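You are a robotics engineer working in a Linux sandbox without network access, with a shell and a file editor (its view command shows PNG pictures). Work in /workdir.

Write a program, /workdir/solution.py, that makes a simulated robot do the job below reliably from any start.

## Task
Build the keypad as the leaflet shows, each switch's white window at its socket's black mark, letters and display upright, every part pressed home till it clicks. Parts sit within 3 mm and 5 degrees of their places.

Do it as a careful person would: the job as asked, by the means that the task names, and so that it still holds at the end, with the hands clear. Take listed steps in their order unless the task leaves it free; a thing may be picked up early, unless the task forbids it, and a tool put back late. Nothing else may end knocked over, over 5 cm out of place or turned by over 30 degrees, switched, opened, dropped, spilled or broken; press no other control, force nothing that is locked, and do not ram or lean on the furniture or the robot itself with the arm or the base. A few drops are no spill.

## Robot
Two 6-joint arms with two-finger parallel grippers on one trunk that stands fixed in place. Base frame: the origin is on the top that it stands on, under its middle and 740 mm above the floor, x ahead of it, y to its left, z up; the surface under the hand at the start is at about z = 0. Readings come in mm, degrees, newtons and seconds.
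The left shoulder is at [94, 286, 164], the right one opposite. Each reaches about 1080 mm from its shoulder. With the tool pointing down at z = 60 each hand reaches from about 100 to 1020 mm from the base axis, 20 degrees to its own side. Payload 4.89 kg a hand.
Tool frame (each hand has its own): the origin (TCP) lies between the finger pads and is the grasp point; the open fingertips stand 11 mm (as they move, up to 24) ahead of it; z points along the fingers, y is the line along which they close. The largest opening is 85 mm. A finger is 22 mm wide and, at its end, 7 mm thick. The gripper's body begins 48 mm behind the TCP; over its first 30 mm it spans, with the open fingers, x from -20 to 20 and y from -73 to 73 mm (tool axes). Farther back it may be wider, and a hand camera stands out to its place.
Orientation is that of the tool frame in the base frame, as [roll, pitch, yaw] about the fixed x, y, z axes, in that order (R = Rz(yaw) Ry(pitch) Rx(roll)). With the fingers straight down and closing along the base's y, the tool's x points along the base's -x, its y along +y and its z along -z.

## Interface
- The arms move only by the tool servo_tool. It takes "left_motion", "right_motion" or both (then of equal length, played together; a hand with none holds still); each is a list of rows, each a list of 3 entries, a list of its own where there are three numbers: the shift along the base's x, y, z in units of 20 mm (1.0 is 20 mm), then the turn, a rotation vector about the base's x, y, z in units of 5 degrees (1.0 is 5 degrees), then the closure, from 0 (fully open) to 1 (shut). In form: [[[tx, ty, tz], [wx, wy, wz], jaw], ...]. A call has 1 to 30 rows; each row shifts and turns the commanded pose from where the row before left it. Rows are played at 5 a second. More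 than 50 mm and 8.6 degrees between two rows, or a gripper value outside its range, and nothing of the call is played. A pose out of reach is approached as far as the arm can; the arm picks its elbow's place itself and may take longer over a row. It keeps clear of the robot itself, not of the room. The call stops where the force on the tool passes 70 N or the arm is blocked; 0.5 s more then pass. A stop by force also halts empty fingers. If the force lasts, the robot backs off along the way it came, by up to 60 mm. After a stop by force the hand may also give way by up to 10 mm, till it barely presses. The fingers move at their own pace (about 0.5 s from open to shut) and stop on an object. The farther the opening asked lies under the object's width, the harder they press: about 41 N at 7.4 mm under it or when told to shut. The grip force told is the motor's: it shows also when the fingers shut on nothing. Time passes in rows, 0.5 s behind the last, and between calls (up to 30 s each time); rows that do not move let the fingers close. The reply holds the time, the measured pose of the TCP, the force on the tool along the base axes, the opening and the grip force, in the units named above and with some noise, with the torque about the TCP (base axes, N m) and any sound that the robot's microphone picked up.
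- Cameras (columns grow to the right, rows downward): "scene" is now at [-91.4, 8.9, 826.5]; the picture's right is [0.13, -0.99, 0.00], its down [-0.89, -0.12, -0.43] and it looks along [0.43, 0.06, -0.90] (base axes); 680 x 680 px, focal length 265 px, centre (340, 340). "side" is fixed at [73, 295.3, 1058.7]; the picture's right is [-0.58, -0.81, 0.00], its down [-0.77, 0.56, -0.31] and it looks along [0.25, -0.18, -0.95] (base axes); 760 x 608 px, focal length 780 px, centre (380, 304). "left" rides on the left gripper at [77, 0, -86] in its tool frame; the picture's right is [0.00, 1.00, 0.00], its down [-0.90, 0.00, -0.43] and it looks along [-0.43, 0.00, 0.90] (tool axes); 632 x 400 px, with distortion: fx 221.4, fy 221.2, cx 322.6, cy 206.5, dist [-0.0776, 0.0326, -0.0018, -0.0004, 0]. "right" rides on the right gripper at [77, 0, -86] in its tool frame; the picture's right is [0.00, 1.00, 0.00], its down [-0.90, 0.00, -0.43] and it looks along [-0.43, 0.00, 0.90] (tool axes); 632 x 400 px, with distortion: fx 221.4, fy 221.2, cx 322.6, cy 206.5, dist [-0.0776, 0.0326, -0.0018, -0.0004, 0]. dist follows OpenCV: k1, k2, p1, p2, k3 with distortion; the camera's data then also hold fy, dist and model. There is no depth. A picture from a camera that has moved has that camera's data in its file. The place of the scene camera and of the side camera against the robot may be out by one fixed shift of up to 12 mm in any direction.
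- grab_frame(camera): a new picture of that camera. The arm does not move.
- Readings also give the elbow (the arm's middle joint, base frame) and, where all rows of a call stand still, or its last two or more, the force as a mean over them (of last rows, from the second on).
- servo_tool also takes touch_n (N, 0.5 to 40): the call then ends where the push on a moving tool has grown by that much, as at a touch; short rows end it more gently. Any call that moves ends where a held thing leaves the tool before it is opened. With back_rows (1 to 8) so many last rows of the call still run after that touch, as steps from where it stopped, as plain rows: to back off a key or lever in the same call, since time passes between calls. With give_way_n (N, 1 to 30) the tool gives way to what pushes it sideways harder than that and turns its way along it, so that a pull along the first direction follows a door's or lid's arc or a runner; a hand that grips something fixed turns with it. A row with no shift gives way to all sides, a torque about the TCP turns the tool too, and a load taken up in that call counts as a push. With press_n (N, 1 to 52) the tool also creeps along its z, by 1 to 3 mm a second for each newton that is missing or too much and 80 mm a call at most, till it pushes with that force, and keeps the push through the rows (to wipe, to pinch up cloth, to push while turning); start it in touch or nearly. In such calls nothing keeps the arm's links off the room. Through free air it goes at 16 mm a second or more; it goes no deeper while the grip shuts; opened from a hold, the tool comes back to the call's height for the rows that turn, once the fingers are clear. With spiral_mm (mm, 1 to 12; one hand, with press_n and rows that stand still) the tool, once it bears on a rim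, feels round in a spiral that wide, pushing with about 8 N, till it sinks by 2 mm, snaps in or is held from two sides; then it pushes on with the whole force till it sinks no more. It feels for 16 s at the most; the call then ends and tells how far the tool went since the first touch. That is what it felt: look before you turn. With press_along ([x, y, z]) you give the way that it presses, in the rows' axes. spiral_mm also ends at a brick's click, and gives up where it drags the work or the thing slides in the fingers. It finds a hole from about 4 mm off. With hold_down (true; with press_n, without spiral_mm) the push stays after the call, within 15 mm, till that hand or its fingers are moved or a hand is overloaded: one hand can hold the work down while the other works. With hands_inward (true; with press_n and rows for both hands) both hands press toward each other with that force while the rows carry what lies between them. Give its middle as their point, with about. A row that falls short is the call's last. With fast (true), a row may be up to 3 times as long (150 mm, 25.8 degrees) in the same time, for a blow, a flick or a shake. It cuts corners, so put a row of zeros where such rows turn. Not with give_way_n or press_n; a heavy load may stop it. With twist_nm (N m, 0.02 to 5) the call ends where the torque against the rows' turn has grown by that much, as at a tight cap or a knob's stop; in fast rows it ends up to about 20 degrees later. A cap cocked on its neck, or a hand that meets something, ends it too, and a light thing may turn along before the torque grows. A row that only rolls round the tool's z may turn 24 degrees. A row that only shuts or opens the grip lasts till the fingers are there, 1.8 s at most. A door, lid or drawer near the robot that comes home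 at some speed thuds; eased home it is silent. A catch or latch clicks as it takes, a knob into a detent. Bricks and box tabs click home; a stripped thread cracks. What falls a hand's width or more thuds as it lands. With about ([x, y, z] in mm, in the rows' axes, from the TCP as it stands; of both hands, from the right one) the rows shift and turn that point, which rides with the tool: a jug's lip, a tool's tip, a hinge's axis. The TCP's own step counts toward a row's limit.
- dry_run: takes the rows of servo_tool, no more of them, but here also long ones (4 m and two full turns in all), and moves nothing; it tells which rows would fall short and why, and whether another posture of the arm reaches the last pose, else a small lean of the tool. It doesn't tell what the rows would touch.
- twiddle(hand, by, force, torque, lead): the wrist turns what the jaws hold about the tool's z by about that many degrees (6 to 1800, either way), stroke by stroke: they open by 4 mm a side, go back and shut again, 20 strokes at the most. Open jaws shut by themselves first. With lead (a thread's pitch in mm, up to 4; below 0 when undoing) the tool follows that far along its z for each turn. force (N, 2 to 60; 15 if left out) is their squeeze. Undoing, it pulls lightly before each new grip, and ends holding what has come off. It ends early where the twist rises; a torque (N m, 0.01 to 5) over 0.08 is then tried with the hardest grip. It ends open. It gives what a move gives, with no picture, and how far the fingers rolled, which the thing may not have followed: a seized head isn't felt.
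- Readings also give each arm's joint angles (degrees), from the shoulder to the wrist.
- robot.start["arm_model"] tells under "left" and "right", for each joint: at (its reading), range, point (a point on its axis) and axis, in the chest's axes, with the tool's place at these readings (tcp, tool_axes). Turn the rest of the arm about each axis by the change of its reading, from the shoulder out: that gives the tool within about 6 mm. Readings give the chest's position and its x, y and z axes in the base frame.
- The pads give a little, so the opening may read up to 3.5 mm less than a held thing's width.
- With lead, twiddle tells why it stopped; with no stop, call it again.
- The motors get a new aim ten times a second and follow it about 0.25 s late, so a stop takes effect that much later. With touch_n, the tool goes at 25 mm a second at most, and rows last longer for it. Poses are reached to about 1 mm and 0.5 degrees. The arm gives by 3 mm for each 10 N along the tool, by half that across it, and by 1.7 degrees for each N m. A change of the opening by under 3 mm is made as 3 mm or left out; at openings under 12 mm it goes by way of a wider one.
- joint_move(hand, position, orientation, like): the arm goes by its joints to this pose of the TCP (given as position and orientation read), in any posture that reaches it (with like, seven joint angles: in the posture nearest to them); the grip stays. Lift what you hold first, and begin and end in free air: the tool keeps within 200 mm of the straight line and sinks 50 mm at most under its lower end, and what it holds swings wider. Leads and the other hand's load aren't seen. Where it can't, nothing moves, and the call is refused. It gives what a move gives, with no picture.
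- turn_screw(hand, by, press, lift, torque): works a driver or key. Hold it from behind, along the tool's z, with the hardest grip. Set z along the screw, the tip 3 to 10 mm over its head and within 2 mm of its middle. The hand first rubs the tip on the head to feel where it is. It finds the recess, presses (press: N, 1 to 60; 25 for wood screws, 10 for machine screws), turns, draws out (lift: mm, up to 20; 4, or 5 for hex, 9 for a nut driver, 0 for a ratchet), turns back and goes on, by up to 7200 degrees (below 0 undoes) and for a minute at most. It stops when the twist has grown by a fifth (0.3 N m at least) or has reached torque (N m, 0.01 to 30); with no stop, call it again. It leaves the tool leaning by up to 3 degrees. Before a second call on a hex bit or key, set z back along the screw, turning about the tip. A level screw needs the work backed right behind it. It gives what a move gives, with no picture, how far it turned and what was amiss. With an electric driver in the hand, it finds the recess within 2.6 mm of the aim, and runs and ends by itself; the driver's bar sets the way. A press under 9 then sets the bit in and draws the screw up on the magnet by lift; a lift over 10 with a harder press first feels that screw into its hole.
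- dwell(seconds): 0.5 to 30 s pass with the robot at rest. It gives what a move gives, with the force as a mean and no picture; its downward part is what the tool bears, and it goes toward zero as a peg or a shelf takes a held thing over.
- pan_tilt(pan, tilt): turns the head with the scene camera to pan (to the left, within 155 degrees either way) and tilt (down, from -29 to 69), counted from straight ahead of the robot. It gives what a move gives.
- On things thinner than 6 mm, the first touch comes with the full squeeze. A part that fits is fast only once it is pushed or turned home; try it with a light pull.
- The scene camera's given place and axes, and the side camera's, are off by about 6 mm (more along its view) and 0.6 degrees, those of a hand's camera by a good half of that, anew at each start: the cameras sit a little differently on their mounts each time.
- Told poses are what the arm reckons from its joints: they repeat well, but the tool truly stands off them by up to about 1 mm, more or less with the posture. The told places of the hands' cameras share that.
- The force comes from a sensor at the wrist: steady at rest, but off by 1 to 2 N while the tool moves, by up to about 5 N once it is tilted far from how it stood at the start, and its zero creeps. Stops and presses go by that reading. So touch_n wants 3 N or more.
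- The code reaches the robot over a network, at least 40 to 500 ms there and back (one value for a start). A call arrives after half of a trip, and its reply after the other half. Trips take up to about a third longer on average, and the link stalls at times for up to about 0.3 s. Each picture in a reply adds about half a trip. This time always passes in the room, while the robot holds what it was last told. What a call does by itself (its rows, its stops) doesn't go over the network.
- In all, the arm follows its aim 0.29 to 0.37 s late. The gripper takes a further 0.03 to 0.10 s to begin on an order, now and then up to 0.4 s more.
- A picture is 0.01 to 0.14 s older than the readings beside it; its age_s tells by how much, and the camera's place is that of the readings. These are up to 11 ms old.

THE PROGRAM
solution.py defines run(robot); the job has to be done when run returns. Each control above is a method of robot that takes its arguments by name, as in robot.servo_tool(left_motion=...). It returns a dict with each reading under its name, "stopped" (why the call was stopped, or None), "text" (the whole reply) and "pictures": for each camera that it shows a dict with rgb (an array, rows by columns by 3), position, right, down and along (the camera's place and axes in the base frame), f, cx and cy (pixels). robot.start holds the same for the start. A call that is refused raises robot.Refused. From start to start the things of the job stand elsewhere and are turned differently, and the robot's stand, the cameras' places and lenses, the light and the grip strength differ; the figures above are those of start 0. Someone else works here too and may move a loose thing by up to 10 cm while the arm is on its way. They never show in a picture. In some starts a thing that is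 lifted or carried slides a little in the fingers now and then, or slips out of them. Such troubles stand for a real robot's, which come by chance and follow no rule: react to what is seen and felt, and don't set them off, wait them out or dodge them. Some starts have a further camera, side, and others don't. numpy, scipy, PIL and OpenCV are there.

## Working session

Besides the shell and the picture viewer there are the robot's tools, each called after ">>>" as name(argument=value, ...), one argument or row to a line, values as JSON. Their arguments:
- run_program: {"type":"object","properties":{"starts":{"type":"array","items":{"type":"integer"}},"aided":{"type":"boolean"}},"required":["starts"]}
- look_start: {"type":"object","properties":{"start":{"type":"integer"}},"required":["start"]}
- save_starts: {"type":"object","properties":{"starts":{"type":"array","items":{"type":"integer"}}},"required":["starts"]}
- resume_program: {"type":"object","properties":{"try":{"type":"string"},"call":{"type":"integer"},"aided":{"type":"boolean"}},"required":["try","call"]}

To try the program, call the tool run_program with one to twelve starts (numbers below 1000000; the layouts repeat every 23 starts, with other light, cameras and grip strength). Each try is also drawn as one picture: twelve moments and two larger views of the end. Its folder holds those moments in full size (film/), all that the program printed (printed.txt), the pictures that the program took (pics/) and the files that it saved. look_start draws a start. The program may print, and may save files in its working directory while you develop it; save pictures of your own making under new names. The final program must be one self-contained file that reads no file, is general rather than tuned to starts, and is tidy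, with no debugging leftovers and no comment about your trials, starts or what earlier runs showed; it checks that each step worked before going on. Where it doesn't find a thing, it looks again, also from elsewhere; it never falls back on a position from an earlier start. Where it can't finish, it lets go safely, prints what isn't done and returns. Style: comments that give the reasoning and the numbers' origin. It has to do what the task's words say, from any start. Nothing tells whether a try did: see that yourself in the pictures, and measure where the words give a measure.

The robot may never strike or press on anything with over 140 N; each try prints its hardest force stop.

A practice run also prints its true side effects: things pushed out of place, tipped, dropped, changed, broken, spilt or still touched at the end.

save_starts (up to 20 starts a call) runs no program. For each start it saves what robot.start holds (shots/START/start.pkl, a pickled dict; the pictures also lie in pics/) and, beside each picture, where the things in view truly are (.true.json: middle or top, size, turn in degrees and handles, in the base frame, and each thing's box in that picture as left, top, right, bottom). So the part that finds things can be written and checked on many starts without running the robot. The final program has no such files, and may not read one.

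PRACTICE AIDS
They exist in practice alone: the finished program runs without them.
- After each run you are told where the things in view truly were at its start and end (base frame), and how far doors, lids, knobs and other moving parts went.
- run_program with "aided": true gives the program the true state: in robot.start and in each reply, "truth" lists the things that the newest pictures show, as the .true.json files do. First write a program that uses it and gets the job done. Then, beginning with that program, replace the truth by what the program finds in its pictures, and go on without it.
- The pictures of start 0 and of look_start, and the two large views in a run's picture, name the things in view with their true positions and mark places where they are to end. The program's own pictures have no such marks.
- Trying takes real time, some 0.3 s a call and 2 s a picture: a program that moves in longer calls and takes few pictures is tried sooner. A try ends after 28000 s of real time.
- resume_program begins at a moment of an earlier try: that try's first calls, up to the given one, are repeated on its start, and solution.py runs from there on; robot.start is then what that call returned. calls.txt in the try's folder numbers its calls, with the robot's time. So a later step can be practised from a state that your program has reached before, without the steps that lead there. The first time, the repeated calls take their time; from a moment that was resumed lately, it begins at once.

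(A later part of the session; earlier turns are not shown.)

>>> run_program(
  starts=[147,148,149,150,151,152,153,154,155,156,157,161],
  aided=true,
)

```text
start 147: the program ran to its end; ended at 2210 s after 1334 calls; force stops 0; side effects: none; picture: runs/025_start147/film.png
truly, at the start (base frame, mm): keypad case middle [297.0, 94.0, 18.0], turned -58.0 degrees; key switch middle [502.0, 288.0, 9.0], turned -124.0 degrees; key switch middle [206.0, 335.0, 15.0], turned -77.0 degrees; key switch middle [440.0, 392.0, 9.0], turned 136.0 degrees; key switch middle [222.0, 267.0, 15.0], turned -77.0 degrees; key switch middle [275.0, 454.0, 9.0], turned 91.0 degrees; key switch middle [388.0, 252.0, 9.0], turned 132.0 degrees; key switch middle [154.0, 336.0, 8.0], turned 163.0 degrees; key switch middle [435.0, 480.0, 9.0], turned -38.0 degrees; score display middle [566.0, -244.0, 6.0], turned -43.0 degrees; tall keycap middle [368.0, -311.0, 6.0], turned 66.0 degrees; tall keycap middle [448.0, 14.0, 6.0], turned -122.0 degrees; tall keycap middle [163.0, -219.0, 6.0], turned 130.0 degrees; tall keycap middle [252.0, -83.0, 6.0], turned 161.0 degrees; tall keycap middle [404.0, -121.0, 6.0], turned -130.0 degrees; tall keycap middle [216.0, -236.0, 6.0], turned -86.0 degrees
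truly, at the end (base frame, mm): keypad case middle [297.0, 94.0, 18.0], turned -58.0 degrees; key switch middle [238.0, 153.0, 23.0], turned -58.0 degrees; key switch middle [248.0, 137.0, 23.0], turned -58.0 degrees; key switch middle [258.0, 120.0, 23.0], turned -58.0 degrees; key switch middle [268.0, 104.0, 23.0], turned -58.0 degrees; key switch middle [294.0, 64.0, 23.0], turned -58.0 degrees; key switch middle [304.0, 47.0, 23.0], turned -58.0 degrees; key switch middle [314.0, 31.0, 23.0], turned -58.0 degrees; key switch middle [324.0, 15.0, 23.0], turned -58.0 degrees; score display middle [318.0, 107.0, 28.0], turned -58.0 degrees; tall keycap middle [238.0, 153.0, 34.0], turned -58.0 degrees; tall keycap middle [248.0, 137.0, 34.0], turned -58.0 degrees; tall keycap middle [258.0, 120.0, 34.0], turned -58.0 degrees; tall keycap middle [268.0, 104.0, 34.0], turned -58.0 degrees; tall keycap middle [294.0, 64.0, 34.0], turned -58.0 degrees; tall keycap middle [304.0, 47.0, 34.0], turned -58.0 degrees
the blue cap: the fingers did not close on it squarely
The keypad is built; every part clicked home.

start 148: the program ran to its end; ended at 2094 s after 1233 calls; force stops 3, the hardest at 70 N; side effects: none; picture: runs/025_start148/film.png
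truly, at the start (base frame, mm): keypad case middle [141.0, 21.0, 18.0], turned 93.0 degrees; key switch middle [311.0, 125.0, 9.0], turned -13.0 degrees; key switch middle [228.0, 280.0, 15.0], turned -107.0 degrees; key switch middle [358.0, 348.0, 8.0], turned -154.0 degrees; key switch middle [334.0, 34.0, 9.0], turned -59.0 degrees; key switch middle [239.0, 314.0, 15.0], turned -107.0 degrees; key switch middle [495.0, 212.0, 9.0], turned 115.0 degrees; key switch middle [218.0, 247.0, 15.0], turned -107.0 degrees; key switch middle [392.0, 286.0, 9.0], turned 17.0 degrees; score display middle [511.0, -366.0, 6.0], turned 114.0 degrees; tall keycap middle [387.0, -196.0, 6.0], turned -56.0 degrees; tall keycap middle [336.0, -237.0, 6.0], turned 161.0 degrees; tall keycap middle [531.0, -298.0, 6.0], turned 15.0 degrees; tall keycap middle [447.0, 33.0, 6.0], turned 39.0 degrees; tall keycap middle [370.0, -139.0, 6.0], turned -85.0 degrees; tall keycap middle [424.0, -128.0, 6.0], turned -139.0 degrees
truly, at the end (base frame, mm): keypad case middle [139.0, 24.0, 18.0], turned 93.0 degrees; key switch middle [163.0, -56.0, 23.0], turned 93.0 degrees; key switch middle [162.0, -37.0, 23.0], turned 93.0 degrees; key switch middle [160.0, -18.0, 23.0], turned 93.0 degrees; key switch middle [159.0, 1.0, 23.0], turned 93.0 degrees; key switch middle [157.0, 49.0, 23.0], turned 93.0 degrees; key switch middle [155.0, 68.0, 23.0], turned 93.0 degrees; key switch middle [154.0, 87.0, 23.0], turned 94.0 degrees; key switch middle [153.0, 106.0, 23.0], turned 93.0 degrees; score display middle [115.0, 22.0, 28.0], turned 93.0 degrees; tall keycap middle [163.0, -56.0, 34.0], turned 93.0 degrees; tall keycap middle [162.0, -37.0, 34.0], turned 93.0 degrees; tall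 keycap middle [160.0, -18.0, 34.0], turned 93.0 degrees; tall keycap middle [159.0, 1.0, 34.0], turned 93.0 degrees; tall keycap middle [157.0, 49.0, 34.0], turned 93.0 degrees; tall keycap middle [155.0, 68.0, 34.0], turned 93.0 degrees
The keypad is built; every part clicked home.

start 149: the program ran to its end; ended at 1745 s after 1041 calls; force stops 3, the hardest at 70 N; side effects: none; picture: runs/025_start149/film.png
truly, at the start (base frame, mm): keypad case middle [273.0, -14.0, 18.0], turned -167.0 degrees; key switch middle [496.0, 30.0, 9.0], turned 64.0 degrees; key switch middle [228.0, 347.0, 9.0], turned 1.0 degrees; key switch middle [515.0, 244.0, 9.0], turned -126.0 degrees; key switch middle [169.0, 105.0, 15.0], turned -114.0 degrees; key switch middle [328.0, 355.0, 9.0], turned 17.0 degrees; key switch middle [388.0, 180.0, 9.0], turned -49.0 degrees; key switch middle [183.0, 137.0, 15.0], turned -114.0 degrees; key switch middle [327.0, 209.0, 15.0], turned -84.0 degrees; score display middle [365.0, -341.0, 6.0], turned -40.0 degrees; tall keycap middle [419.0, -391.0, 6.0], turned -118.0 degrees; tall keycap middle [309.0, -128.0, 6.0], turned 134.0 degrees; tall keycap middle [441.0, -210.0, 6.0], turned -88.0 degrees; tall keycap middle [374.0, -240.0, 6.0], turned -159.0 degrees; tall keycap middle [424.0, -323.0, 6.0], turned 94.0 degrees; tall keycap middle [152.0, -127.0, 6.0], turned 180.0 degrees
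truly, at the end (base frame, mm): keypad case middle [272.0, -15.0, 18.0], turned -167.0 degrees; key switch middle [347.0, 22.0, 23.0], turned -167.0 degrees; key switch middle [328.0, 18.0, 23.0], turned -167.0 degrees; key switch middle [310.0, 13.0, 23.0], turned -167.0 degrees; key switch middle [291.0, 9.0, 23.0], turned -167.0 degrees; key switch middle [244.0, -1.0, 23.0], turned -167.0 degrees; key switch middle [226.0, -6.0, 23.0], turned -167.0 degrees; key switch middle [207.0, -10.0, 23.0], turned -167.0 degrees; key switch middle [188.0, -14.0, 23.0], turned -167.0 degrees; score display middle [277.0, -38.0, 28.0], turned -167.0 degrees; tall keycap middle [347.0, 22.0, 34.0], turned -167.0 degrees; tall keycap middle [328.0, 18.0, 34.0], turned -167.0 degrees; tall keycap middle [310.0, 13.0, 34.0], turned -167.0 degrees; tall keycap middle [291.0, 9.0, 34.0], turned -167.0 degrees; tall keycap middle [244.0, -1.0, 34.0], turned -167.0 degrees; tall keycap middle [226.0, -6.0, 34.0], turned -167.0 degrees
the yellow cap: the fingers have no room round it
the yellow cap: the fingers have no room round it
The keypad is built; every part clicked home.

start 150: the program ran to its end; ended at 1750 s after 825 calls; force stops 0; side effects: none; picture: runs/025_start150/film.png
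truly, at the start (base frame, mm): keypad case middle [218.0, -100.0, 18.0], turned 101.0 degrees; key switch middle [309.0, 75.0, 9.0], turned 77.0 degrees; key switch middle [101.0, 264.0, 9.0], turned -156.0 degrees; key switch middle [358.0, 342.0, 9.0], turned 25.0 degrees; key switch middle [137.0, 113.0, 9.0], turned 47.0 degrees; key switch middle [57.0, 200.0, 9.0], turned 40.0 degrees; key switch middle [328.0, 186.0, 9.0], turned -22.0 degrees; key switch middle [214.0, 98.0, 9.0], turned -52.0 degrees; key switch middle [278.0, 238.0, 15.0], turned -90.0 degrees; score display middle [359.0, -293.0, 6.0], turned -71.0 degrees; tall keycap middle [343.0, -136.0, 6.0], turned -6.0 degrees; tall keycap middle [33.0, -269.0, 6.0], turned -150.0 degrees; tall keycap middle [76.0, -274.0, 6.0], turned 101.0 degrees; tall keycap middle [123.0, -242.0, 6.0], turned -112.0 degrees; tall keycap middle [184.0, -492.0, 6.0], turned 48.0 degrees; tall keycap middle [169.0, -260.0, 6.0], turned 19.0 degrees
truly, at the end (base frame, mm): keypad case middle [218.0, -100.0, 18.0], turned 101.0 degrees; key switch middle [252.0, -176.0, 23.0], turned 101.0 degrees; key switch middle [249.0, -157.0, 23.0], turned 101.0 degrees; key switch middle [245.0, -138.0, 23.0], turned 101.0 degrees; key switch middle [242.0, -120.0, 23.0], turned 101.0 degrees; key switch middle [233.0, -72.0, 23.0], turned 101.0 degrees; key switch middle [229.0, -54.0, 23.0], turned 101.0 degrees; key switch middle [226.0, -35.0, 23.0], turned 101.0 degrees; key switch middle [278.0, 238.0, 15.0], turned -90.0 degrees; score display middle [359.0, -293.0, 6.0], turned -71.0 degrees; tall keycap middle [343.0, -136.0, 6.0], turned -6.0 degrees; tall keycap middle [33.0, -269.0, 6.0], turned -150.0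 degrees; tall keycap middle [76.0, -274.0, 6.0], turned 101.0 degrees; tall keycap middle [123.0, -242.0, 6.0], turned -112.0 degrees; tall keycap middle [184.0, -492.0, 6.0], turned 48.0 degrees; tall keycap middle [169.0, -260.0, 6.0], turned 19.0 degrees
the pink switch: the fingers have no room round it
the pink switch: the fingers have no room round it
the pink switch: the fingers have no room round it
the pink switch: the fingers have no room round it
the pink switch: the fingers have no room round it
the pink switch: the fingers have no room round it
the pink switch: the fingers have no room round it
the pink switch: the fingers have no room round it
the pink switch: the fingers have no room round it
the pink switch: the fingers have no room round it
the pink switch: the fingers have no room round it
the pink switch: the fingers have no room round it
the pink switch: the fingers have no room round it
the pink switch: the fingers have no room round it
the pink switch: the fingers have no room round it
the pink switch: the fingers have no room round it
Stopped: the pink switch could not be fitted.
Not fitted: the pink switch, the display, the blue cap, the white cap, the pink cap, the yellow cap, the green cap, the red cap, the orange cap, the purple cap, the left knob, the right knob.

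start 151: the program ran to its end; ended at 2002 s after 1133 calls; force stops 0; side effects: none; picture: runs/025_start151/film.png
truly, at the start (base frame, mm): keypad case middle [362.0, 49.0, 18.0], turned -96.0 degrees; key switch middle [442.0, 324.0, 15.0], turned -98.0 degrees; key switch middle [368.0, 256.0, 9.0], turned 83.0 degrees; key switch middle [440.0, 451.0, 8.0], turned -172.0 degrees; key switch middle [235.0, 355.0, 9.0], turned -167.0 degrees; key switch middle [261.0, 500.0, 9.0], turned 124.0 degrees; key switch middle [238.0, 160.0, 9.0], turned 130.0 degrees; key switch middle [179.0, 159.0, 9.0], turned 137.0 degrees; key switch middle [250.0, 260.0, 9.0], turned 31.0 degrees; score display middle [447.0, -120.0, 6.0], turned -113.0 degrees; tall keycap middle [441.0, -198.0, 6.0], turned -11.0 degrees; tall keycap middle [344.0, -146.0, 6.0], turned 15.0 degrees; tall keycap middle [189.0, 8.0, 6.0], turned -18.0 degrees; tall keycap middle [222.0, -202.0, 6.0], turned -160.0 degrees; tall keycap middle [167.0, -64.0, 6.0], turned 2.0 degrees; tall keycap middle [405.0, -382.0, 6.0], turned 44.0 degrees
truly, at the end (base frame, mm): keypad case middle [362.0, 49.0, 18.0], turned -96.0 degrees; key switch middle [352.0, 132.0, 23.0], turned -97.0 degrees; key switch middle [350.0, 113.0, 23.0], turned -96.0 degrees; key switch middle [348.0, 94.0, 23.0], turned -96.0 degrees; key switch middle [345.0, 75.0, 23.0], turned -96.0 degrees; key switch middle [340.0, 27.0, 23.0], turned -97.0 degrees; key switch middle [338.0, 8.0, 23.0], turned -96.0 degrees; key switch middle [336.0, -11.0, 23.0], turned -96.0 degrees; key switch middle [334.0, -30.0, 23.0], turned -96.0 degrees; score display middle [385.0, 46.0, 28.0], turned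 -96.0 degrees; tall keycap middle [352.0, 132.0, 34.0], turned -96.0 degrees; tall keycap middle [350.0, 113.0, 34.0], turned -96.0 degrees; tall keycap middle [348.0, 94.0, 34.0], turned -96.0 degrees; tall keycap middle [345.0, 75.0, 34.0], turned -96.0 degrees; tall keycap middle [340.0, 27.0, 34.0], turned -96.0 degrees; tall keycap middle [338.0, 8.0, 34.0], turned -96.0 degrees
The keypad is built; every part clicked home.

start 152: the program ran to its end; ended at 882 s after 449 calls; force stops 0; side effects: none; picture: runs/025_start152/film.png
truly, at the start (base frame, mm): keypad case middle [334.0, 105.0, 18.0], turned -177.0 degrees; key switch middle [560.0, 325.0, 8.0], turned 81.0 degrees; key switch middle [299.0, 482.0, 9.0], turned 94.0 degrees; key switch middle [267.0, 349.0, 9.0], turned 4.0 degrees; key switch middle [188.0, 196.0, 9.0], turned -164.0 degrees; key switch middle [292.0, 412.0, 9.0], turned 72.0 degrees; key switch middle [476.0, 273.0, 15.0], turned -99.0 degrees; key switch middle [349.0, 260.0, 15.0], turned -120.0 degrees; key switch middle [344.0, 384.0, 9.0], turned 10.0 degrees; score display middle [317.0, 19.0, 6.0], turned -20.0 degrees; tall keycap middle [501.0, -160.0, 6.0], turned 167.0 degrees; tall keycap middle [452.0, -305.0, 6.0], turned -153.0 degrees; tall keycap middle [176.0, 149.0, 6.0], turned 134.0 degrees; tall keycap middle [269.0, -120.0, 6.0], turned -3.0 degrees; tall keycap middle [127.0, -138.0, 6.0], turned -120.0 degrees; tall keycap middle [232.0, -71.0, 6.0], turned -143.0 degrees
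truly, at the end (base frame, mm): keypad case middle [334.0, 105.0, 18.0], turned -177.0 degrees; key switch middle [520.0, 268.0, 8.0], turned -1.0 degrees; key switch middle [299.0, 482.0, 9.0], turned 94.0 degrees; key switch middle [267.0, 349.0, 9.0], turned 4.0 degrees; key switch middle [188.0, 196.0, 9.0], turned -164.0 degrees; key switch middle [292.0, 412.0, 9.0], turned 72.0 degrees; key switch middle [476.0, 273.0, 15.0], turned -99.0 degrees; key switch middle [349.0, 260.0, 15.0], turned -120.0 degrees; key switch middle [344.0, 384.0, 9.0], turned 10.0 degrees; score display middle [317.0, 19.0, 6.0], turned -20.0 degrees; tall keycap middle [501.0, -160.0, 6.0], turned 167.0 degrees; tall keycap middle [452.0, -305.0, 6.0], turned -153.0 degrees; tall keycap middle [176.0, 149.0, 6.0], turned 134.0 degrees; tall keycap middle [269.0, -120.0, 6.0], turned -3.0 degrees; tall keycap middle [127.0, -138.0, 6.0], turned -120.0 degrees; tall keycap middle [232.0, -71.0, 6.0], turned -143.0 degrees
the red switch: a finger met something
the red switch: a finger met something
the red switch: a finger met something
the red switch: a finger met something
the red switch: a finger met something
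the red switch: a finger met something
the red switch: a finger met something
the red switch: a finger met something
the red switch: a finger met something
the red switch: a finger met something
the red switch: a finger met something
the red switch: a finger met something
the red switch: a finger met something
the red switch: a finger met something
the red switch: a finger met something
the red switch: a finger met something
Stopped: the red switch could not be fitted.
Not fitted: the red switch, the yellow switch, the green switch, the blue switch, the purple switch, the orange switch, the teal switch, the pink switch, the display, the blue cap, the white cap, the pink cap, the yellow cap, the green cap, the red cap, the orange cap, the purple cap, the left knob, the right knob.

start 153: the program ran to its end; ended at 1540 s after 931 calls; force stops 5, the hardest at 123 N; side effects: none; picture: runs/025_start153/film.png
truly, at the start (base frame, mm): keypad case middle [331.0, 7.0, 18.0], turned -89.0 degrees; key switch middle [466.0, 143.0, 9.0], turned -91.0 degrees; key switch middle [233.0, 266.0, 15.0], turned -81.0 degrees; key switch middle [330.0, 307.0, 9.0], turned 99.0 degrees; key switch middle [404.0, 106.0, 9.0], turned -12.0 degrees; key switch middle [296.0, 346.0, 9.0], turned 122.0 degrees; key switch middle [326.0, 202.0, 9.0], turned -119.0 degrees; key switch middle [238.0, 232.0, 15.0], turned -81.0 degrees; key switch middle [450.0, 285.0, 9.0], turned -47.0 degrees; score display middle [506.0, -317.0, 6.0], turned -48.0 degrees; tall keycap middle [469.0, -117.0, 6.0], turned 99.0 degrees; tall keycap middle [409.0, -398.0, 6.0], turned 178.0 degrees; tall keycap middle [427.0, -98.0, 6.0], turned -69.0 degrees; tall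 keycap middle [270.0, -265.0, 6.0], turned 96.0 degrees; tall keycap middle [415.0, -31.0, 6.0], turned 62.0 degrees; tall keycap middle [232.0, -75.0, 6.0], turned 42.0 degrees
truly, at the end (base frame, mm): keypad case middle [330.0, 9.0, 18.0], turned -89.0 degrees; key switch middle [310.0, 90.0, 23.0], turned -89.0 degrees; key switch middle [311.0, 71.0, 23.0], turned -89.0 degrees; key switch middle [311.0, 52.0, 23.0], turned -89.0 degrees; key switch middle [311.0, 33.0, 23.0], turned -89.0 degrees; key switch middle [312.0, -15.0, 23.0], turned -89.0 degrees; key switch middle [312.0, -34.0, 23.0], turned -89.0 degrees; key switch middle [238.0, 232.0, 15.0], turned -81.0 degrees; key switch middle [450.0, 285.0, 9.0], turned -47.0 degrees; score display middle [506.0, -317.0, 6.0], turned -48.0 degrees; tall keycap middle [469.0, -117.0, 6.0], turned 99.0 degrees; tall keycap middle [409.0, -398.0, 6.0], turned 178.0 degrees; tall keycap middle [427.0, -98.0, 6.0], turned -69.0 degrees; tall keycap middle [270.0, -265.0, 6.0], turned 96.0 degrees; tall keycap middle [415.0, -31.0, 6.0], turned 62.0 degrees; tall keycap middle [232.0, -75.0, 6.0], turned 42.0 degrees
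the red switch: it did not click
the teal switch: the fingers have no room round it
the teal switch: the fingers have no room round it
the teal switch: the fingers have no room round it
the teal switch: the fingers have no room round it
the teal switch: the fingers have no room round it
the teal switch: the fingers have no room round it
the teal switch: the fingers have no room round it
the teal switch: the fingers have no room round it
the teal switch: the fingers have no room round it
the teal switch: the fingers have no room round it
the teal switch: the fingers have no room round it
the teal switch: the fingers have no room round it
the teal switch: the fingers have no room round it
the teal switch: the fingers have no room round it
the teal switch: the fingers have no room round it
the teal switch: the fingers have no room round it
Stopped: the teal switch could not be fitted.
Not fitted: the teal switch, the pink switch, the display, the blue cap, the white cap, the pink cap, the yellow cap, the green cap, the red cap, the orange cap, the purple cap, the left knob, the right knob.

start 154: the program ran to its end; ended at 2244 s after 1171 calls; force stops 3, the hardest at 70 N; side effects: none; picture: runs/025_start154/film.png
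truly, at the start (base frame, mm): keypad case middle [189.0, 114.0, 18.0], turned 177.0 degrees; key switch middle [323.0, 331.0, 15.0], turned -64.0 degrees; key switch middle [179.0, 219.0, 9.0], turned 115.0 degrees; key switch middle [253.0, 380.0, 8.0], turned -18.0 degrees; key switch middle [14.0, 169.0, 9.0], turned 155.0 degrees; key switch middle [291.0, 504.0, 9.0], turned 140.0 degrees; key switch middle [240.0, 202.0, 9.0], turned 49.0 degrees; key switch middle [122.0, 241.0, 9.0], turned 90.0 degrees; key switch middle [266.0, 243.0, 9.0], turned -131.0 degrees; score display middle [264.0, -226.0, 6.0], turned 159.0 degrees; tall keycap middle [265.0, -131.0, 6.0], turned -19.0 degrees; tall keycap middle [173.0, -42.0, 6.0], turned 24.0 degrees; tall keycap middle [144.0, -118.0, 6.0], turned 20.0 degrees; tall keycap middle [166.0, -263.0, 6.0], turned -89.0 degrees; tall keycap middle [383.0, -42.0, 6.0], turned -161.0 degrees; tall keycap middle [256.0, -347.0, 6.0], turned 25.0 degrees
truly, at the end (base frame, mm): keypad case middle [187.0, 116.0, 18.0], turned 177.0 degrees; key switch middle [269.0, 130.0, 23.0], turned 177.0 degrees; key switch middle [250.0, 131.0, 23.0], turned 177.0 degrees; key switch middle [231.0, 132.0, 23.0], turned 177.0 degrees; key switch middle [164.0, 136.0, 23.0], turned 177.0 degrees; key switch middle [145.0, 137.0, 23.0], turned 177.0 degrees; key switch middle [126.0, 138.0, 23.0], turned 177.0 degrees; key switch middle [107.0, 139.0, 23.0], turned 177.0 degrees; score display middle [186.0, 92.0, 28.0], turned 177.0 degrees; tall keycap middle [269.0, 130.0, 34.0], turned 177.0 degrees; tall keycap middle [250.0, 131.0, 34.0], turned 177.0 degrees; tall keycap middle [231.0, 132.0, 34.0], turned 177.0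 degrees; tall keycap middle [212.0, 133.0, 34.0], turned 177.0 degrees; tall keycap middle [164.0, 136.0, 34.0], turned 177.0 degrees; tall keycap middle [145.0, 137.0, 34.0], turned 177.0 degrees; tall keycap middle [126.0, 138.0, 34.0], turned 177.0 degrees
the green switch: a finger met something
the green switch: a finger met something
the green switch: a finger met something
The keypad is built; every part clicked home.

start 155: the program ran to its end; ended at 2067 s after 1224 calls; force stops 2, the hardest at 77 N; side effects: none; picture: runs/025_start155/film.png
truly, at the start (base frame, mm): keypad case middle [307.0, 43.0, 18.0], turned -97.0 degrees; key switch middle [381.0, 252.0, 15.0], turned -77.0 degrees; key switch middle [205.0, 326.0, 8.0], turned 71.0 degrees; key switch middle [428.0, 374.0, 9.0], turned -17.0 degrees; key switch middle [35.0, 96.0, 9.0], turned -178.0 degrees; key switch middle [133.0, 241.0, 9.0], turned 154.0 degrees; key switch middle [390.0, 217.0, 15.0], turned -77.0 degrees; key switch middle [98.0, 195.0, 9.0], turned -47.0 degrees; key switch middle [208.0, 140.0, 9.0], turned 16.0 degrees; score display middle [355.0, -326.0, 6.0], turned 121.0 degrees; tall keycap middle [401.0, -114.0, 6.0], turned 56.0 degrees; tall keycap middle [437.0, -188.0, 6.0], turned 150.0 degrees; tall keycap middle [176.0, 18.0, 6.0], turned 158.0 degrees; tall keycap middle [325.0, -141.0, 6.0], turned 154.0 degrees; tall keycap middle [232.0, -156.0, 6.0], turned 99.0 degrees; tall keycap middle [126.0, -293.0, 6.0], turned 123.0 degrees
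truly, at the end (base frame, mm): keypad case middle [307.0, 43.0, 18.0], turned -97.0 degrees; key switch middle [298.0, 126.0, 23.0], turned -97.0 degrees; key switch middle [295.0, 107.0, 23.0], turned -97.0 degrees; key switch middle [293.0, 88.0, 23.0], turned -97.0 degrees; key switch middle [291.0, 69.0, 23.0], turned -97.0 degrees; key switch middle [285.0, 21.0, 23.0], turned -97.0 degrees; key switch middle [283.0, 2.0, 23.0], turned -97.0 degrees; key switch middle [280.0, -17.0, 23.0], turned -97.0 degrees; key switch middle [278.0, -36.0, 23.0], turned -97.0 degrees; score display middle [331.0, 40.0, 28.0], turned -97.0 degrees; tall keycap middle [298.0, 126.0, 34.0], turned -97.0 degrees; tall keycap middle [295.0, 107.0, 34.0], turned -97.0 degrees; tall keycap middle [293.0, 88.0, 34.0], turned -97.0 degrees; tall keycap middle [291.0, 69.0, 34.0], turned -97.0 degrees; tall keycap middle [285.0, 21.0, 34.0], turned -97.0 degrees; tall keycap middle [283.0, 2.0, 34.0], turned -97.0 degrees
the yellow switch: it is no longer where it was
the yellow switch: it is no longer where it was
The keypad is built; every part clicked home.

start 156: the program ran to its end; ended at 2219 s after 1290 calls; force stops 2, the hardest at 70 N; side effects: none; picture: runs/025_start156/film.png
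truly, at the start (base frame, mm): keypad case middle [217.0, 100.0, 18.0], turned 84.0 degrees; key switch middle [370.0, 349.0, 15.0], turned -90.0 degrees; key switch middle [125.0, 296.0, 9.0], turned -10.0 degrees; key switch middle [370.0, 419.0, 15.0], turned -90.0 degrees; key switch middle [192.0, 291.0, 9.0], turned 91.0 degrees; key switch middle [259.0, 502.0, 9.0], turned 164.0 degrees; key switch middle [504.0, 312.0, 9.0], turned 54.0 degrees; key switch middle [313.0, 252.0, 9.0], turned -131.0 degrees; key switch middle [296.0, 524.0, 9.0], turned 79.0 degrees; score display middle [346.0, -141.0, 6.0], turned 40.0 degrees; tall keycap middle [140.0, -60.0, 6.0], turned -62.0 degrees; tall keycap middle [366.0, 9.0, 6.0], turned -31.0 degrees; tall keycap middle [399.0, -206.0, 6.0], turned -87.0 degrees; tall keycap middle [326.0, -54.0, 6.0], turned 50.0 degrees; tall keycap middle [494.0, -96.0, 6.0], turned 133.0 degrees; tall keycap middle [353.0, 62.0, 6.0], turned 139.0 degrees
truly, at the end (base frame, mm): keypad case middle [213.0, 102.0, 18.0], turned 84.0 degrees; key switch middle [224.0, 19.0, 23.0], turned 84.0 degrees; key switch middle [226.0, 38.0, 23.0], turned 84.0 degrees; key switch middle [228.0, 57.0, 23.0], turned 84.0 degrees; key switch middle [230.0, 76.0, 23.0], turned 84.0 degrees; key switch middle [234.0, 124.0, 23.0], turned 84.0 degrees; key switch middle [236.0, 143.0, 23.0], turned 84.0 degrees; key switch middle [238.0, 162.0, 23.0], turned 84.0 degrees; key switch middle [240.0, 181.0, 23.0], turned 84.0 degrees; score display middle [189.0, 104.0, 28.0], turned 84.0 degrees; tall keycap middle [224.0, 19.0, 34.0], turned 84.0 degrees; tall keycap middle [226.0, 38.0, 34.0], turned 84.0 degrees; tall keycap middle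 [228.0, 57.0, 34.0], turned 84.0 degrees; tall keycap middle [230.0, 76.0, 34.0], turned 84.0 degrees; tall keycap middle [234.0, 124.0, 34.0], turned 84.0 degrees; tall keycap middle [236.0, 143.0, 34.0], turned 85.0 degrees
the yellow switch: the left arm did not get there (out of reach)
the orange switch: it does not go into its place
the purple cap: it is no longer where it was
The keypad is built; every part clicked home.

start 157: the program ran to its end; ended at 1758 s after 1110 calls; force stops 0; side effects: none; picture: runs/025_start157/film.png
truly, at the start (base frame, mm): keypad case middle [248.0, -68.0, 18.0], turned 180.0 degrees; key switch middle [510.0, 40.0, 9.0], turned 138.0 degrees; key switch middle [330.0, 186.0, 9.0], turned 81.0 degrees; key switch middle [485.0, 143.0, 9.0], turned 151.0 degrees; key switch middle [269.0, 23.0, 9.0], turned -155.0 degrees; key switch middle [233.0, 146.0, 9.0], turned -48.0 degrees; key switch middle [406.0, -4.0, 9.0], turned 40.0 degrees; key switch middle [186.0, 20.0, 9.0], turned -162.0 degrees; key switch middle [378.0, 188.0, 15.0], turned -90.0 degrees; score display middle [341.0, -210.0, 6.0], turned 143.0 degrees; tall keycap middle [341.0, -263.0, 6.0], turned -33.0 degrees; tall keycap middle [533.0, -467.0, 6.0], turned 145.0 degrees; tall keycap middle [337.0, -392.0, 6.0], turned -163.0 degrees; tall keycap middle [116.0, -144.0, 6.0], turned 154.0 degrees; tall keycap middle [271.0, -322.0, 6.0], turned -42.0 degrees; tall keycap middle [201.0, -266.0, 6.0], turned 94.0 degrees
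truly, at the end (base frame, mm): keypad case middle [248.0, -68.0, 18.0], turned 180.0 degrees; key switch middle [329.0, -49.0, 23.0], turned 180.0 degrees; key switch middle [310.0, -49.0, 23.0], turned 180.0 degrees; key switch middle [291.0, -49.0, 23.0], turned 180.0 degrees; key switch middle [272.0, -49.0, 23.0], turned 180.0 degrees; key switch middle [224.0, -49.0, 23.0], turned 180.0 degrees; key switch middle [205.0, -49.0, 23.0], turned 180.0 degrees; key switch middle [186.0, -49.0, 23.0], turned 180.0 degrees; key switch middle [167.0, -49.0, 23.0], turned 180.0 degrees; score display middle [248.0, -92.0, 28.0], turned 180.0 degrees; tall keycap middle [329.0, -49.0, 34.0], turned 180.0 degrees; tall keycap middle [310.0, -49.0, 34.0], turned 180.0 degrees; tall keycap middle [291.0, -49.0, 34.0], turned 180.0 degrees; tall keycap middle [272.0, -49.0, 34.0], turned 180.0 degrees; tall keycap middle [224.0, -49.0, 34.0], turned 179.0 degrees; tall keycap middle [205.0, -49.0, 34.0], turned 180.0 degrees
The keypad is built; every part clicked home.

start 161: the program ran to its end; ended at 1144 s after 651 calls; force stops 0; side effects: none; picture: runs/025_start161/film.png
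truly, at the start (base frame, mm): keypad case middle [287.0, 22.0, 18.0], turned -97.0 degrees; key switch middle [468.0, 333.0, 9.0], turned -165.0 degrees; key switch middle [247.0, 447.0, 9.0], turned -139.0 degrees; key switch middle [337.0, 383.0, 9.0], turned -139.0 degrees; key switch middle [167.0, 240.0, 9.0], turned -48.0 degrees; key switch middle [150.0, 319.0, 9.0], turned -55.0 degrees; key switch middle [374.0, 218.0, 15.0], turned -64.0 degrees; key switch middle [36.0, 295.0, 9.0], turned 113.0 degrees; key switch middle [357.0, 465.0, 9.0], turned 24.0 degrees; score display middle [398.0, -28.0, 6.0], turned 128.0 degrees; tall keycap middle [376.0, -368.0, 6.0], turned 51.0 degrees; tall keycap middle [93.0, -243.0, 6.0], turned -40.0 degrees; tall keycap middle [189.0, 7.0, 6.0], turned 138.0 degrees; tall keycap middle [304.0, -260.0, 6.0], turned 76.0 degrees; tall keycap middle [539.0, -240.0, 6.0], turned -153.0 degrees; tall keycap middle [304.0, -300.0, 6.0], turned 132.0 degrees
truly, at the end (base frame, mm): keypad case middle [287.0, 22.0, 18.0], turned -97.0 degrees; key switch middle [278.0, 104.0, 23.0], turned -97.0 degrees; key switch middle [276.0, 86.0, 23.0], turned -97.0 degrees; key switch middle [274.0, 67.0, 23.0], turned -97.0 degrees; key switch middle [271.0, 48.0, 23.0], turned -97.0 degrees; key switch middle [266.0, 0.0, 23.0], turned -97.0 degrees; key switch middle [374.0, 218.0, 15.0], turned -64.0 degrees; key switch middle [36.0, 295.0, 9.0], turned 113.0 degrees; key switch middle [357.0, 465.0, 9.0], turned 24.0 degrees; score display middle [398.0, -28.0, 6.0], turned 128.0 degrees; tall keycap middle [376.0, -368.0, 6.0], turned 51.0 degrees; tall keycap middle [93.0, -243.0, 6.0], turned -40.0 degrees; tall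 keycap middle [189.0, 7.0, 6.0], turned 138.0 degrees; tall keycap middle [304.0, -260.0, 6.0], turned 76.0 degrees; tall keycap middle [539.0, -240.0, 6.0], turned -153.0 degrees; tall keycap middle [304.0, -300.0, 6.0], turned 132.0 degrees
the orange switch: the fingers have no room round it
the orange switch: the fingers have no room round it
the orange switch: the fingers have no room round it
the orange switch: the fingers have no room round it
the orange switch: the fingers have no room round it
the orange switch: the fingers have no room round it
the orange switch: the fingers have no room round it
the orange switch: the fingers have no room round it
the orange switch: the fingers have no room round it
the orange switch: the fingers have no room round it
the orange switch: the fingers have no room round it
the orange switch: the fingers have no room round it
the orange switch: the fingers have no room round it
the orange switch: the fingers have no room round it
the orange switch: the fingers have no room round it
the orange switch: the fingers have no room round it
Stopped: the orange switch could not be fitted.
Not fitted: the orange switch, the teal switch, the pink switch, the display, the blue cap, the white cap, the pink cap, the yellow cap, the green cap, the red cap, the orange cap, the purple cap, the left knob, the right knob.
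```

```bash
cd /workdir/dev; python sumlog.py 025 | awk '!seen[$0]++' | cut -c1-260
```

```text
## 025_start147 real 2085.95 cpu 203.33 dry 4 tries 211201200211011111101212 pics 214
    staged 2 tips 2
    red switch (8p,2t) width 15.5 | tips T
    green switch (8p,1t) width 15.5 | tips T
    purple switch (8p,1t) width 15.5 | tips T
    orange switch (8p,2t) width 15.5 | tips T
    teal switch (6p,0t) T76 | stage>76.04
    teal switch (6p,0t) T75 | stage>0.0
    teal switch (8p,2t) width 15.5 | tips T
    pink switch (8p,1t) width 15.5 | tips T
    blue cap (3p,0t) SB the fingers did not close on it squarely
    blue cap (9p,1t) gone blue [ 368.6 -312.     6.1]
    red cap (9p,1t) find case 0.7
    right knob (10p,2t) find case 0.62 | tips T
## 025_start148 real 1985.14 cpu 196.19 dry 0 tries 21001110615211011111123 pics 196
    staged 2 tips 0
    start (29p,0t) no route left [-121.  175.  186.    7.  103.  -61.] [126. 621. 111.  4
    red switch (8p,2t) width 15.5 | stop: (left hand): limit at 70 N  | tips T
    yellow switch (7p,1t) gone white [194.9 297.6   9. ]
    green switch (6p,0t) T32 | stage>32.28
    green switch (6p,0t) T32 | stage>0.0 | gone purple [236.6 319.    9. ]
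    blue switch (8p,1t) width 15.5 | tips T
    purple switch (12p,1t) gone purple [366.7  81.9   9. ]
    orange switch (8p,6t) width 15.5 | stop: (left hand): limit at 70 N  | tips T
    pink switch (8p,5t) width 15.5 | stop: (left hand): limit at 70 N  | tips T
## 025_start149 real 1756.53 cpu 171.96 dry 19 tries 1111112211110001111111 pics 180
    staged 0 tips 1
    red switch (8p,1t) width 15.7 | stop: (right hand): limit at 70 N  | tips T
    yellow switch (8p,1t) width 15.7 | stop: (right hand): limit at 70 N  | tips T
    green switch (8p,1t) width 15.7 | stop: (left hand): limit at 70 N  | tips T
    purple switch (8p,1t) width 15.7 | tips T
    orange switch (8p,1t) width 15.7 | tips T
    white cap (7p,1t) after 0.73
    yellow cap (2p,0t) SB the fingers have no room round it
    yellow cap (6p,0t) stage>0.0 | stop: None ["right hand out of reach, approached as far as the arm can | stop: None ["right hand out of reach, approached as far as the arm can | stop: None ["right hand out of reach, approached as far as the arm can
    left knob (9p,1t) T80 | T91
## 025_start150 real 1711.06 cpu 276.09 dry 0 tries 101111110000000000000000 pics 173
    staged 1 tips 0
    red switch (8p,1t) width 15.7 | tips T
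    yellow switch (8p,1t) width 15.7 | tips T
    green switch (8p,1t) gone pink [280.3 237.7   9. ] | width 15.7 | tips T
    blue switch (8p,1t) width 15.7 | tips T
    teal switch (8p,1t) width 15.7 | tips T
    pink switch (4p,0t) SB the fingers have no room round it
    pink switch (2p,0t) SB the fingers have no room round it
    pink switch (8p,0t) SB the fingers have no room round it
    pink switch (2p,0t) gone tray [197.1 219.4   7. ] | SB the fingers have no room round it
    pink switch (8p,0t) SB the fingers have no room round it | STOPPED the pink switch could not be fitted
## 025_start151 real 1876.14 cpu 177.86 dry 1 tries 1100110111111111111111 pics 192
    staged 1 tips 3
    yellow switch (8p,1t) width 15.5 | tips T
    green switch (6p,0t) T98 | stage>32.0
    green switch (6p,0t) T33 | stage>0.0
    orange switch (10p,1t) width 15.5 | tips T
    teal switch (8p,1t) width 15.5 | tips T
## 025_start152 real 965.19 cpu 221.87 dry 0 tries 0000000000000000 pics 87
    staged 0 tips 0
    start (29p,0t) gone orange [479.7 271.6   9. ]
    red switch (5p,0t) gone red [560.7 324.7   9. ] | T98 | stage>32.0 | SB a finger met something
    red switch (3p,0t) T95 | stage>32.0 | SB a finger met something
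    red switch (3p,0t) T98 | stage>32.0 | SB a finger met something
    red switch (4p,0t) T97 | T98 | stage>32.0 | SB a finger met something
    red switch (4p,0t) T98 | T100 | stage>32.0 | SB a finger met something
    red switch (4p,0t) T98 | T99 | stage>77.0 | SB a finger met something
    red switch (3p,0t) T100 | stage>77.0 | SB a finger met something
    red switch (4p,0t) T97 | T99 | stage>77.0 | SB a finger met something
    red switch (3p,0t) gone orange [474.3 273.7   9. ] | T99 | stage>77.0 | SB a finger met something
    red switch (4p,0t) T97 | T100 | stage>77.0 | SB a finger met something
    red switch (3p,0t) T96 | stage>32.0 | SB a finger met something
    red switch (4p,0t) T98 | T99 | stage>32.0 | SB a finger met something
    red switch (4p,0t) T97 | T98 | stage>32.0 | SB a finger met something | STOPPED the red switch could not be fitted
## 025_start153 real 1649.05 cpu 305.76 dry 0 tries 4001212120000000000000000 pics 185
    red switch (7p,4t) width 15.6 | stop: (left hand): limit at 76 N  | stop: (left hand): limit at 123 N  | tips F | SB it did not click
    red switch (8p,0t) T155 | T97 | T94 | stage>94.23
    red switch (6p,0t) T97 | stage>32.0
    red switch (8p,1t) T31 | width 15.1 | tips T
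    green switch (8p,1t) gone teal [241.2 234.7   9. ] | width 15.6 | stop: (left hand): limit at 70 N  | tips T
    blue switch (8p,2t) width 15.6 | stop: (left hand): limit at 70 N  | tips T
    purple switch (8p,1t) width 15.6 | tips T
    orange switch (8p,2t) width 15.6 | stop: (left hand): limit at 70 N  | tips T
    teal switch (5p,0t) SB the fingers have no room round it
    teal switch (2p,0t) SB the fingers have no room round it
    teal switch (8p,0t) SB the fingers have no room round it
    teal switch (4p,0t) SB the fingers have no room round it
    teal switch (9p,0t) SB the fingers have no room round it
    teal switch (2p,0t) SB the fingers have no room round it | STOPPED the teal switch could not be fitted
## 025_start154 real 2082.16 cpu 243.52 dry 0 tries 110000210211321111111131 pics 190
    start (29p,0t) no route right [ 73. 596. 157.  30.  72.  28.] [113. 199. 186.  15.  9 | no route right [ 73. 596. 157.  30.  72.  28.] [101. 304. 157.  35.  9 | no route right [ 73. 596. 157.  30.  72.  28.] [124. 217. 186.  14.  9 | no route right [ 73. 5
    green switch (3p,0t) gone black [235.1 369.6   9. ] | T32 | stage>0.0 | SB a finger met something
    green switch (3p,0t) T32 | stage>0.0 | SB a finger met something
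    green switch (6p,0t) T32 | stage>0.0
    green switch (8p,2t) width 15.5 | tips T
    purple switch (8p,2t) width 15.5 | stop: (left hand): limit at 70 N  | tips T
    orange switch (8p,1t) width 15.5 | stop: (left hand): limit at 70 N  | tips T
    pink switch (8p,3t) width 15.5 | stop: (left hand): limit at 70 N  | tips T
    white cap (7p,1t) after 0.68
    left knob (7p,3t) no route right [ 72. 543.  96.  -0.  90.  75.] [ 87. 303.  63.   9. 11 | no route right [ 72. 543.  96.  -0.  90.  75.] [ 89. 310.  77.  10. 11 | no route right [ 72. 543.  96.  -0.  90.  75.] [ 90. 281.  77.  -0. 12
## 025_start155 real 2006.45 cpu 255.82 dry 2 tries 1000012011112111111011121 pics 207
    staged 2 tips 1
    yellow switch (5p,0t) T42 | T25 | T32 | stage>32.02 | SB it is no longer where it was
    yellow switch (5p,0t) T35 | T110 | T30 | stage>30.41 | SB it is no longer where it was
    yellow switch (8p,0t) T36 | T39 | T37 | stage>37.7
    yellow switch (6p,0t) T31 | stage>0.0 | stop: (left hand): the held thing left the tool
    green switch (8p,2t) width 15.7 | tips T
    purple switch (9p,1t) width 15.7 | stop: (right hand): limit at 77 N  | tips T
    orange switch (8p,1t) after 0.37
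    pink switch (8p,2t) width 15.7 | stop: (left hand): limit at 70 N  | tips T
## 025_start156 real 2041.55 cpu 187.3 dry 6 tries 1001110193122111111100121 pics 198
    staged 3 tips 1
    yellow switch (1p,0t) stop: None ["left hand out of reach, approached as far as the arm can: | SB the left arm did not get there (out of reach)
    orange switch (7p,12t) width 15.7 | stop: (left hand): limit at 70 N  | SB it does not go into its place
    orange switch (8p,3t) width 15.7 | stop: (left hand): limit at 70 N  | tips T
    pink switch (8p,2t) width 15.7 | tips T
    purple cap (3p,0t) stage>0.0 | SB it is no longer where it was
    purple cap (7p,1t) stop: (right hand): the held thing left the tool
## 025_start157 real 1699.65 cpu 165.7 dry 0 tries 1000121111111111111121 pics 188
    yellow switch (6p,0t) T12 | stage>0.0
    yellow switch (6p,0t) T93 | stage>32.0
    yellow switch (7p,0t) T31 | T31 | stage>0.0
    orange cap (7p,1t) stop: (right hand): the held thing left the tool
## 025_start161 real 1300.12 cpu 251.72 dry 6 tries 10121020000000000000000 pics 120
    red switch (8p,1t) gone orange [375.  220.1   9. ] | width 15.5 | tips T
    purple switch (8p,2t) width 15.5 | tips T
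    orange switch (9p,0t) SB the fingers have no room round it
    orange switch (2p,0t) SB the fingers have no room round it
    orange switch (2p,0t) SB the fingers have no room round it | STOPPED the orange switch could not be fitted
```

```bash
cd /workdir; for s in 150 153 161; do echo "#$s"; grep -m1 -B8 "no room" runs/025_start$s/log.txt | cut -c1-170; done; echo; grep -h -B7 -A3 "stop: .*force" runs/025_start153/log.txt | cut -c1-190 | head -70
```

```text
#150
  pic 90 left call 532
  after 0.59
== the pink switch t 1114.3
  pic 91 left call 535
  pic 92 left call 539
  pic 93 left call 543
  pic 94 left call 547
  seen pink switch [277.7 237.8   5.7] yaw -90.18 tilt 0.6 un 0.03 lead 2.25 size 17.8
SETBACK the fingers have no room round it
#153
  after 0.45
== the teal switch t 1005.0
  pic 97 left call 612
  pic 98 left call 616
  pic 99 left call 620
  pic 100 left call 624
  pic 101 left call 628
  seen teal switch [238.3 231.7   5.1] yaw -81.2 tilt 0.93 un 0.01 lead 4.96 size 16.91
SETBACK the fingers have no room round it
#161
  pic 83 left call 503
  pic 84 left call 507
  pic 85 left call 511
  pic 86 left call 515
  pic 87 left call 518
  pic 88 left call 522
  pic 89 left call 526
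  seen orange switch [373.8 217.8   5.4] yaw -63.68 tilt 1.7 un 0.02 lead 3.08 size 14.41
SETBACK the fingers have no room round it

   case 1.34 -0.35 0.11 0.32 share 1.0
  touch [-0.4  0.1  3.7] [ 0.2 -0.2  0.2] [-0.1  0.9 -0.4]
  tried [0. 0.] [0.1 0.4] h 3.74
  touch [-0.   0.1  4.4] [-0.3 -0.2 -0.3] [0.2 0.7 0.4]
  rim 4.44
  touch [-0.4  0.2  3.5] [0.2 0.3 0.2] [-0.4  0.4  0.5]
    push [-0.1  0.   0. ] [-4.9  1.3  6.4] 15.6 False
    stop: stopped in row 2 (left hand): the force on the tool passed its limit at 76 N (the readings are from after the stop); the commanded pose is now the measured one []
  tried [0. 0.] [0.2 0.4] h 7.34
    stop: stopped in row 1 (left hand): the force on the tool passed its limit at 123 N (the readings are from after the stop); the commanded pose is now the measured one []
  touch [-0.1  0.1  3.3] [-0.2 -0.   0.2] [ 0.3  1.4 -0.2]
    push [-0.1  0.   0. ] [-0.9  0.7  5.4] 15.6 False
    push [-0.1  0.   0. ] [-2.3  1.8 10.8] 15.6 False
--
  pic 68 left call 391
  hold [-0.1  0.   0. ] 15.6 un 0.01
  pic 69 left call 394
  hold [0. 0. 0.] 15.6 un 0.01
  pic 70 left call 398
  hold [ 0.4 -0.  -0. ] 15.6 un 0.08
   case 0.34 -0.28 0.09 0.37 share 0.99
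    stop: stopped in row 8 (left hand): the force on the tool passed its limit at 70 N (the readings are from after the stop); the commanded pose is now the measured one []
  touch [0.1 0.2 2.6] [-0.1 -0.   0. ] [-0.4  1.1 -0.1]
  tried [0. 0.] [-0.2  0.1] h 2.64
  RESULT False False
--
  pic 78 left call 451
  hold [ 0.2 -0.  -0. ] 15.6 un 0.01
   case 0.79 -0.18 0.28 -0.02 share 0.99
  touch [-0.4  0.1  3.7] [ 0.3  0.  -0.2] [-0.4 -0.3 -0.3]
  tried [0. 0.] [0.1 0.4] h 3.72
  touch [-0.1 -0.2  5. ] [ 0.3  0.  -0.2] [-0.2  1.1 -0.1]
  rim 5.02
    stop: stopped in row 7 (left hand): the force on the tool passed its limit at 70 N (the readings are from after the stop); the commanded pose is now the measured one []
  touch [-1.   0.8  2.8] [-0.2 -0.  -0.2] [ 0.  -0.1  0.2]
  tried [0. 0.] [0.8 1. ] h 2.82
  RESULT False False
--
  pic 94 left call 573
  hold [-0.2 -0.   0. ] 15.6 un 0.04
   case 0.87 -0.34 0.36 0.39 share 1.0
  touch [ 0.5 -0.4  4.8] [-0.1  0.3 -0.3] [ 0.   1.  -0.1]
  tried [0. 0.] [-0.4 -0.5] h 4.84
  touch [-0.   0.3  4.9] [-0.1 -0.2  0.2] [ 0.   1.1 -1.1]
  rim 4.94
    stop: stopped in row 7 (left hand): the force on the tool passed its limit at 70 N (the readings are from after the stop); the commanded pose is now the measured one []
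  touch [-0.4  0.2  2.2] [-0.   0.3  0.2] [-0.4  2.2  0.6]
  tried [0.4 0.2] [0.6 0.6] h 2.24
  RESULT False False
```

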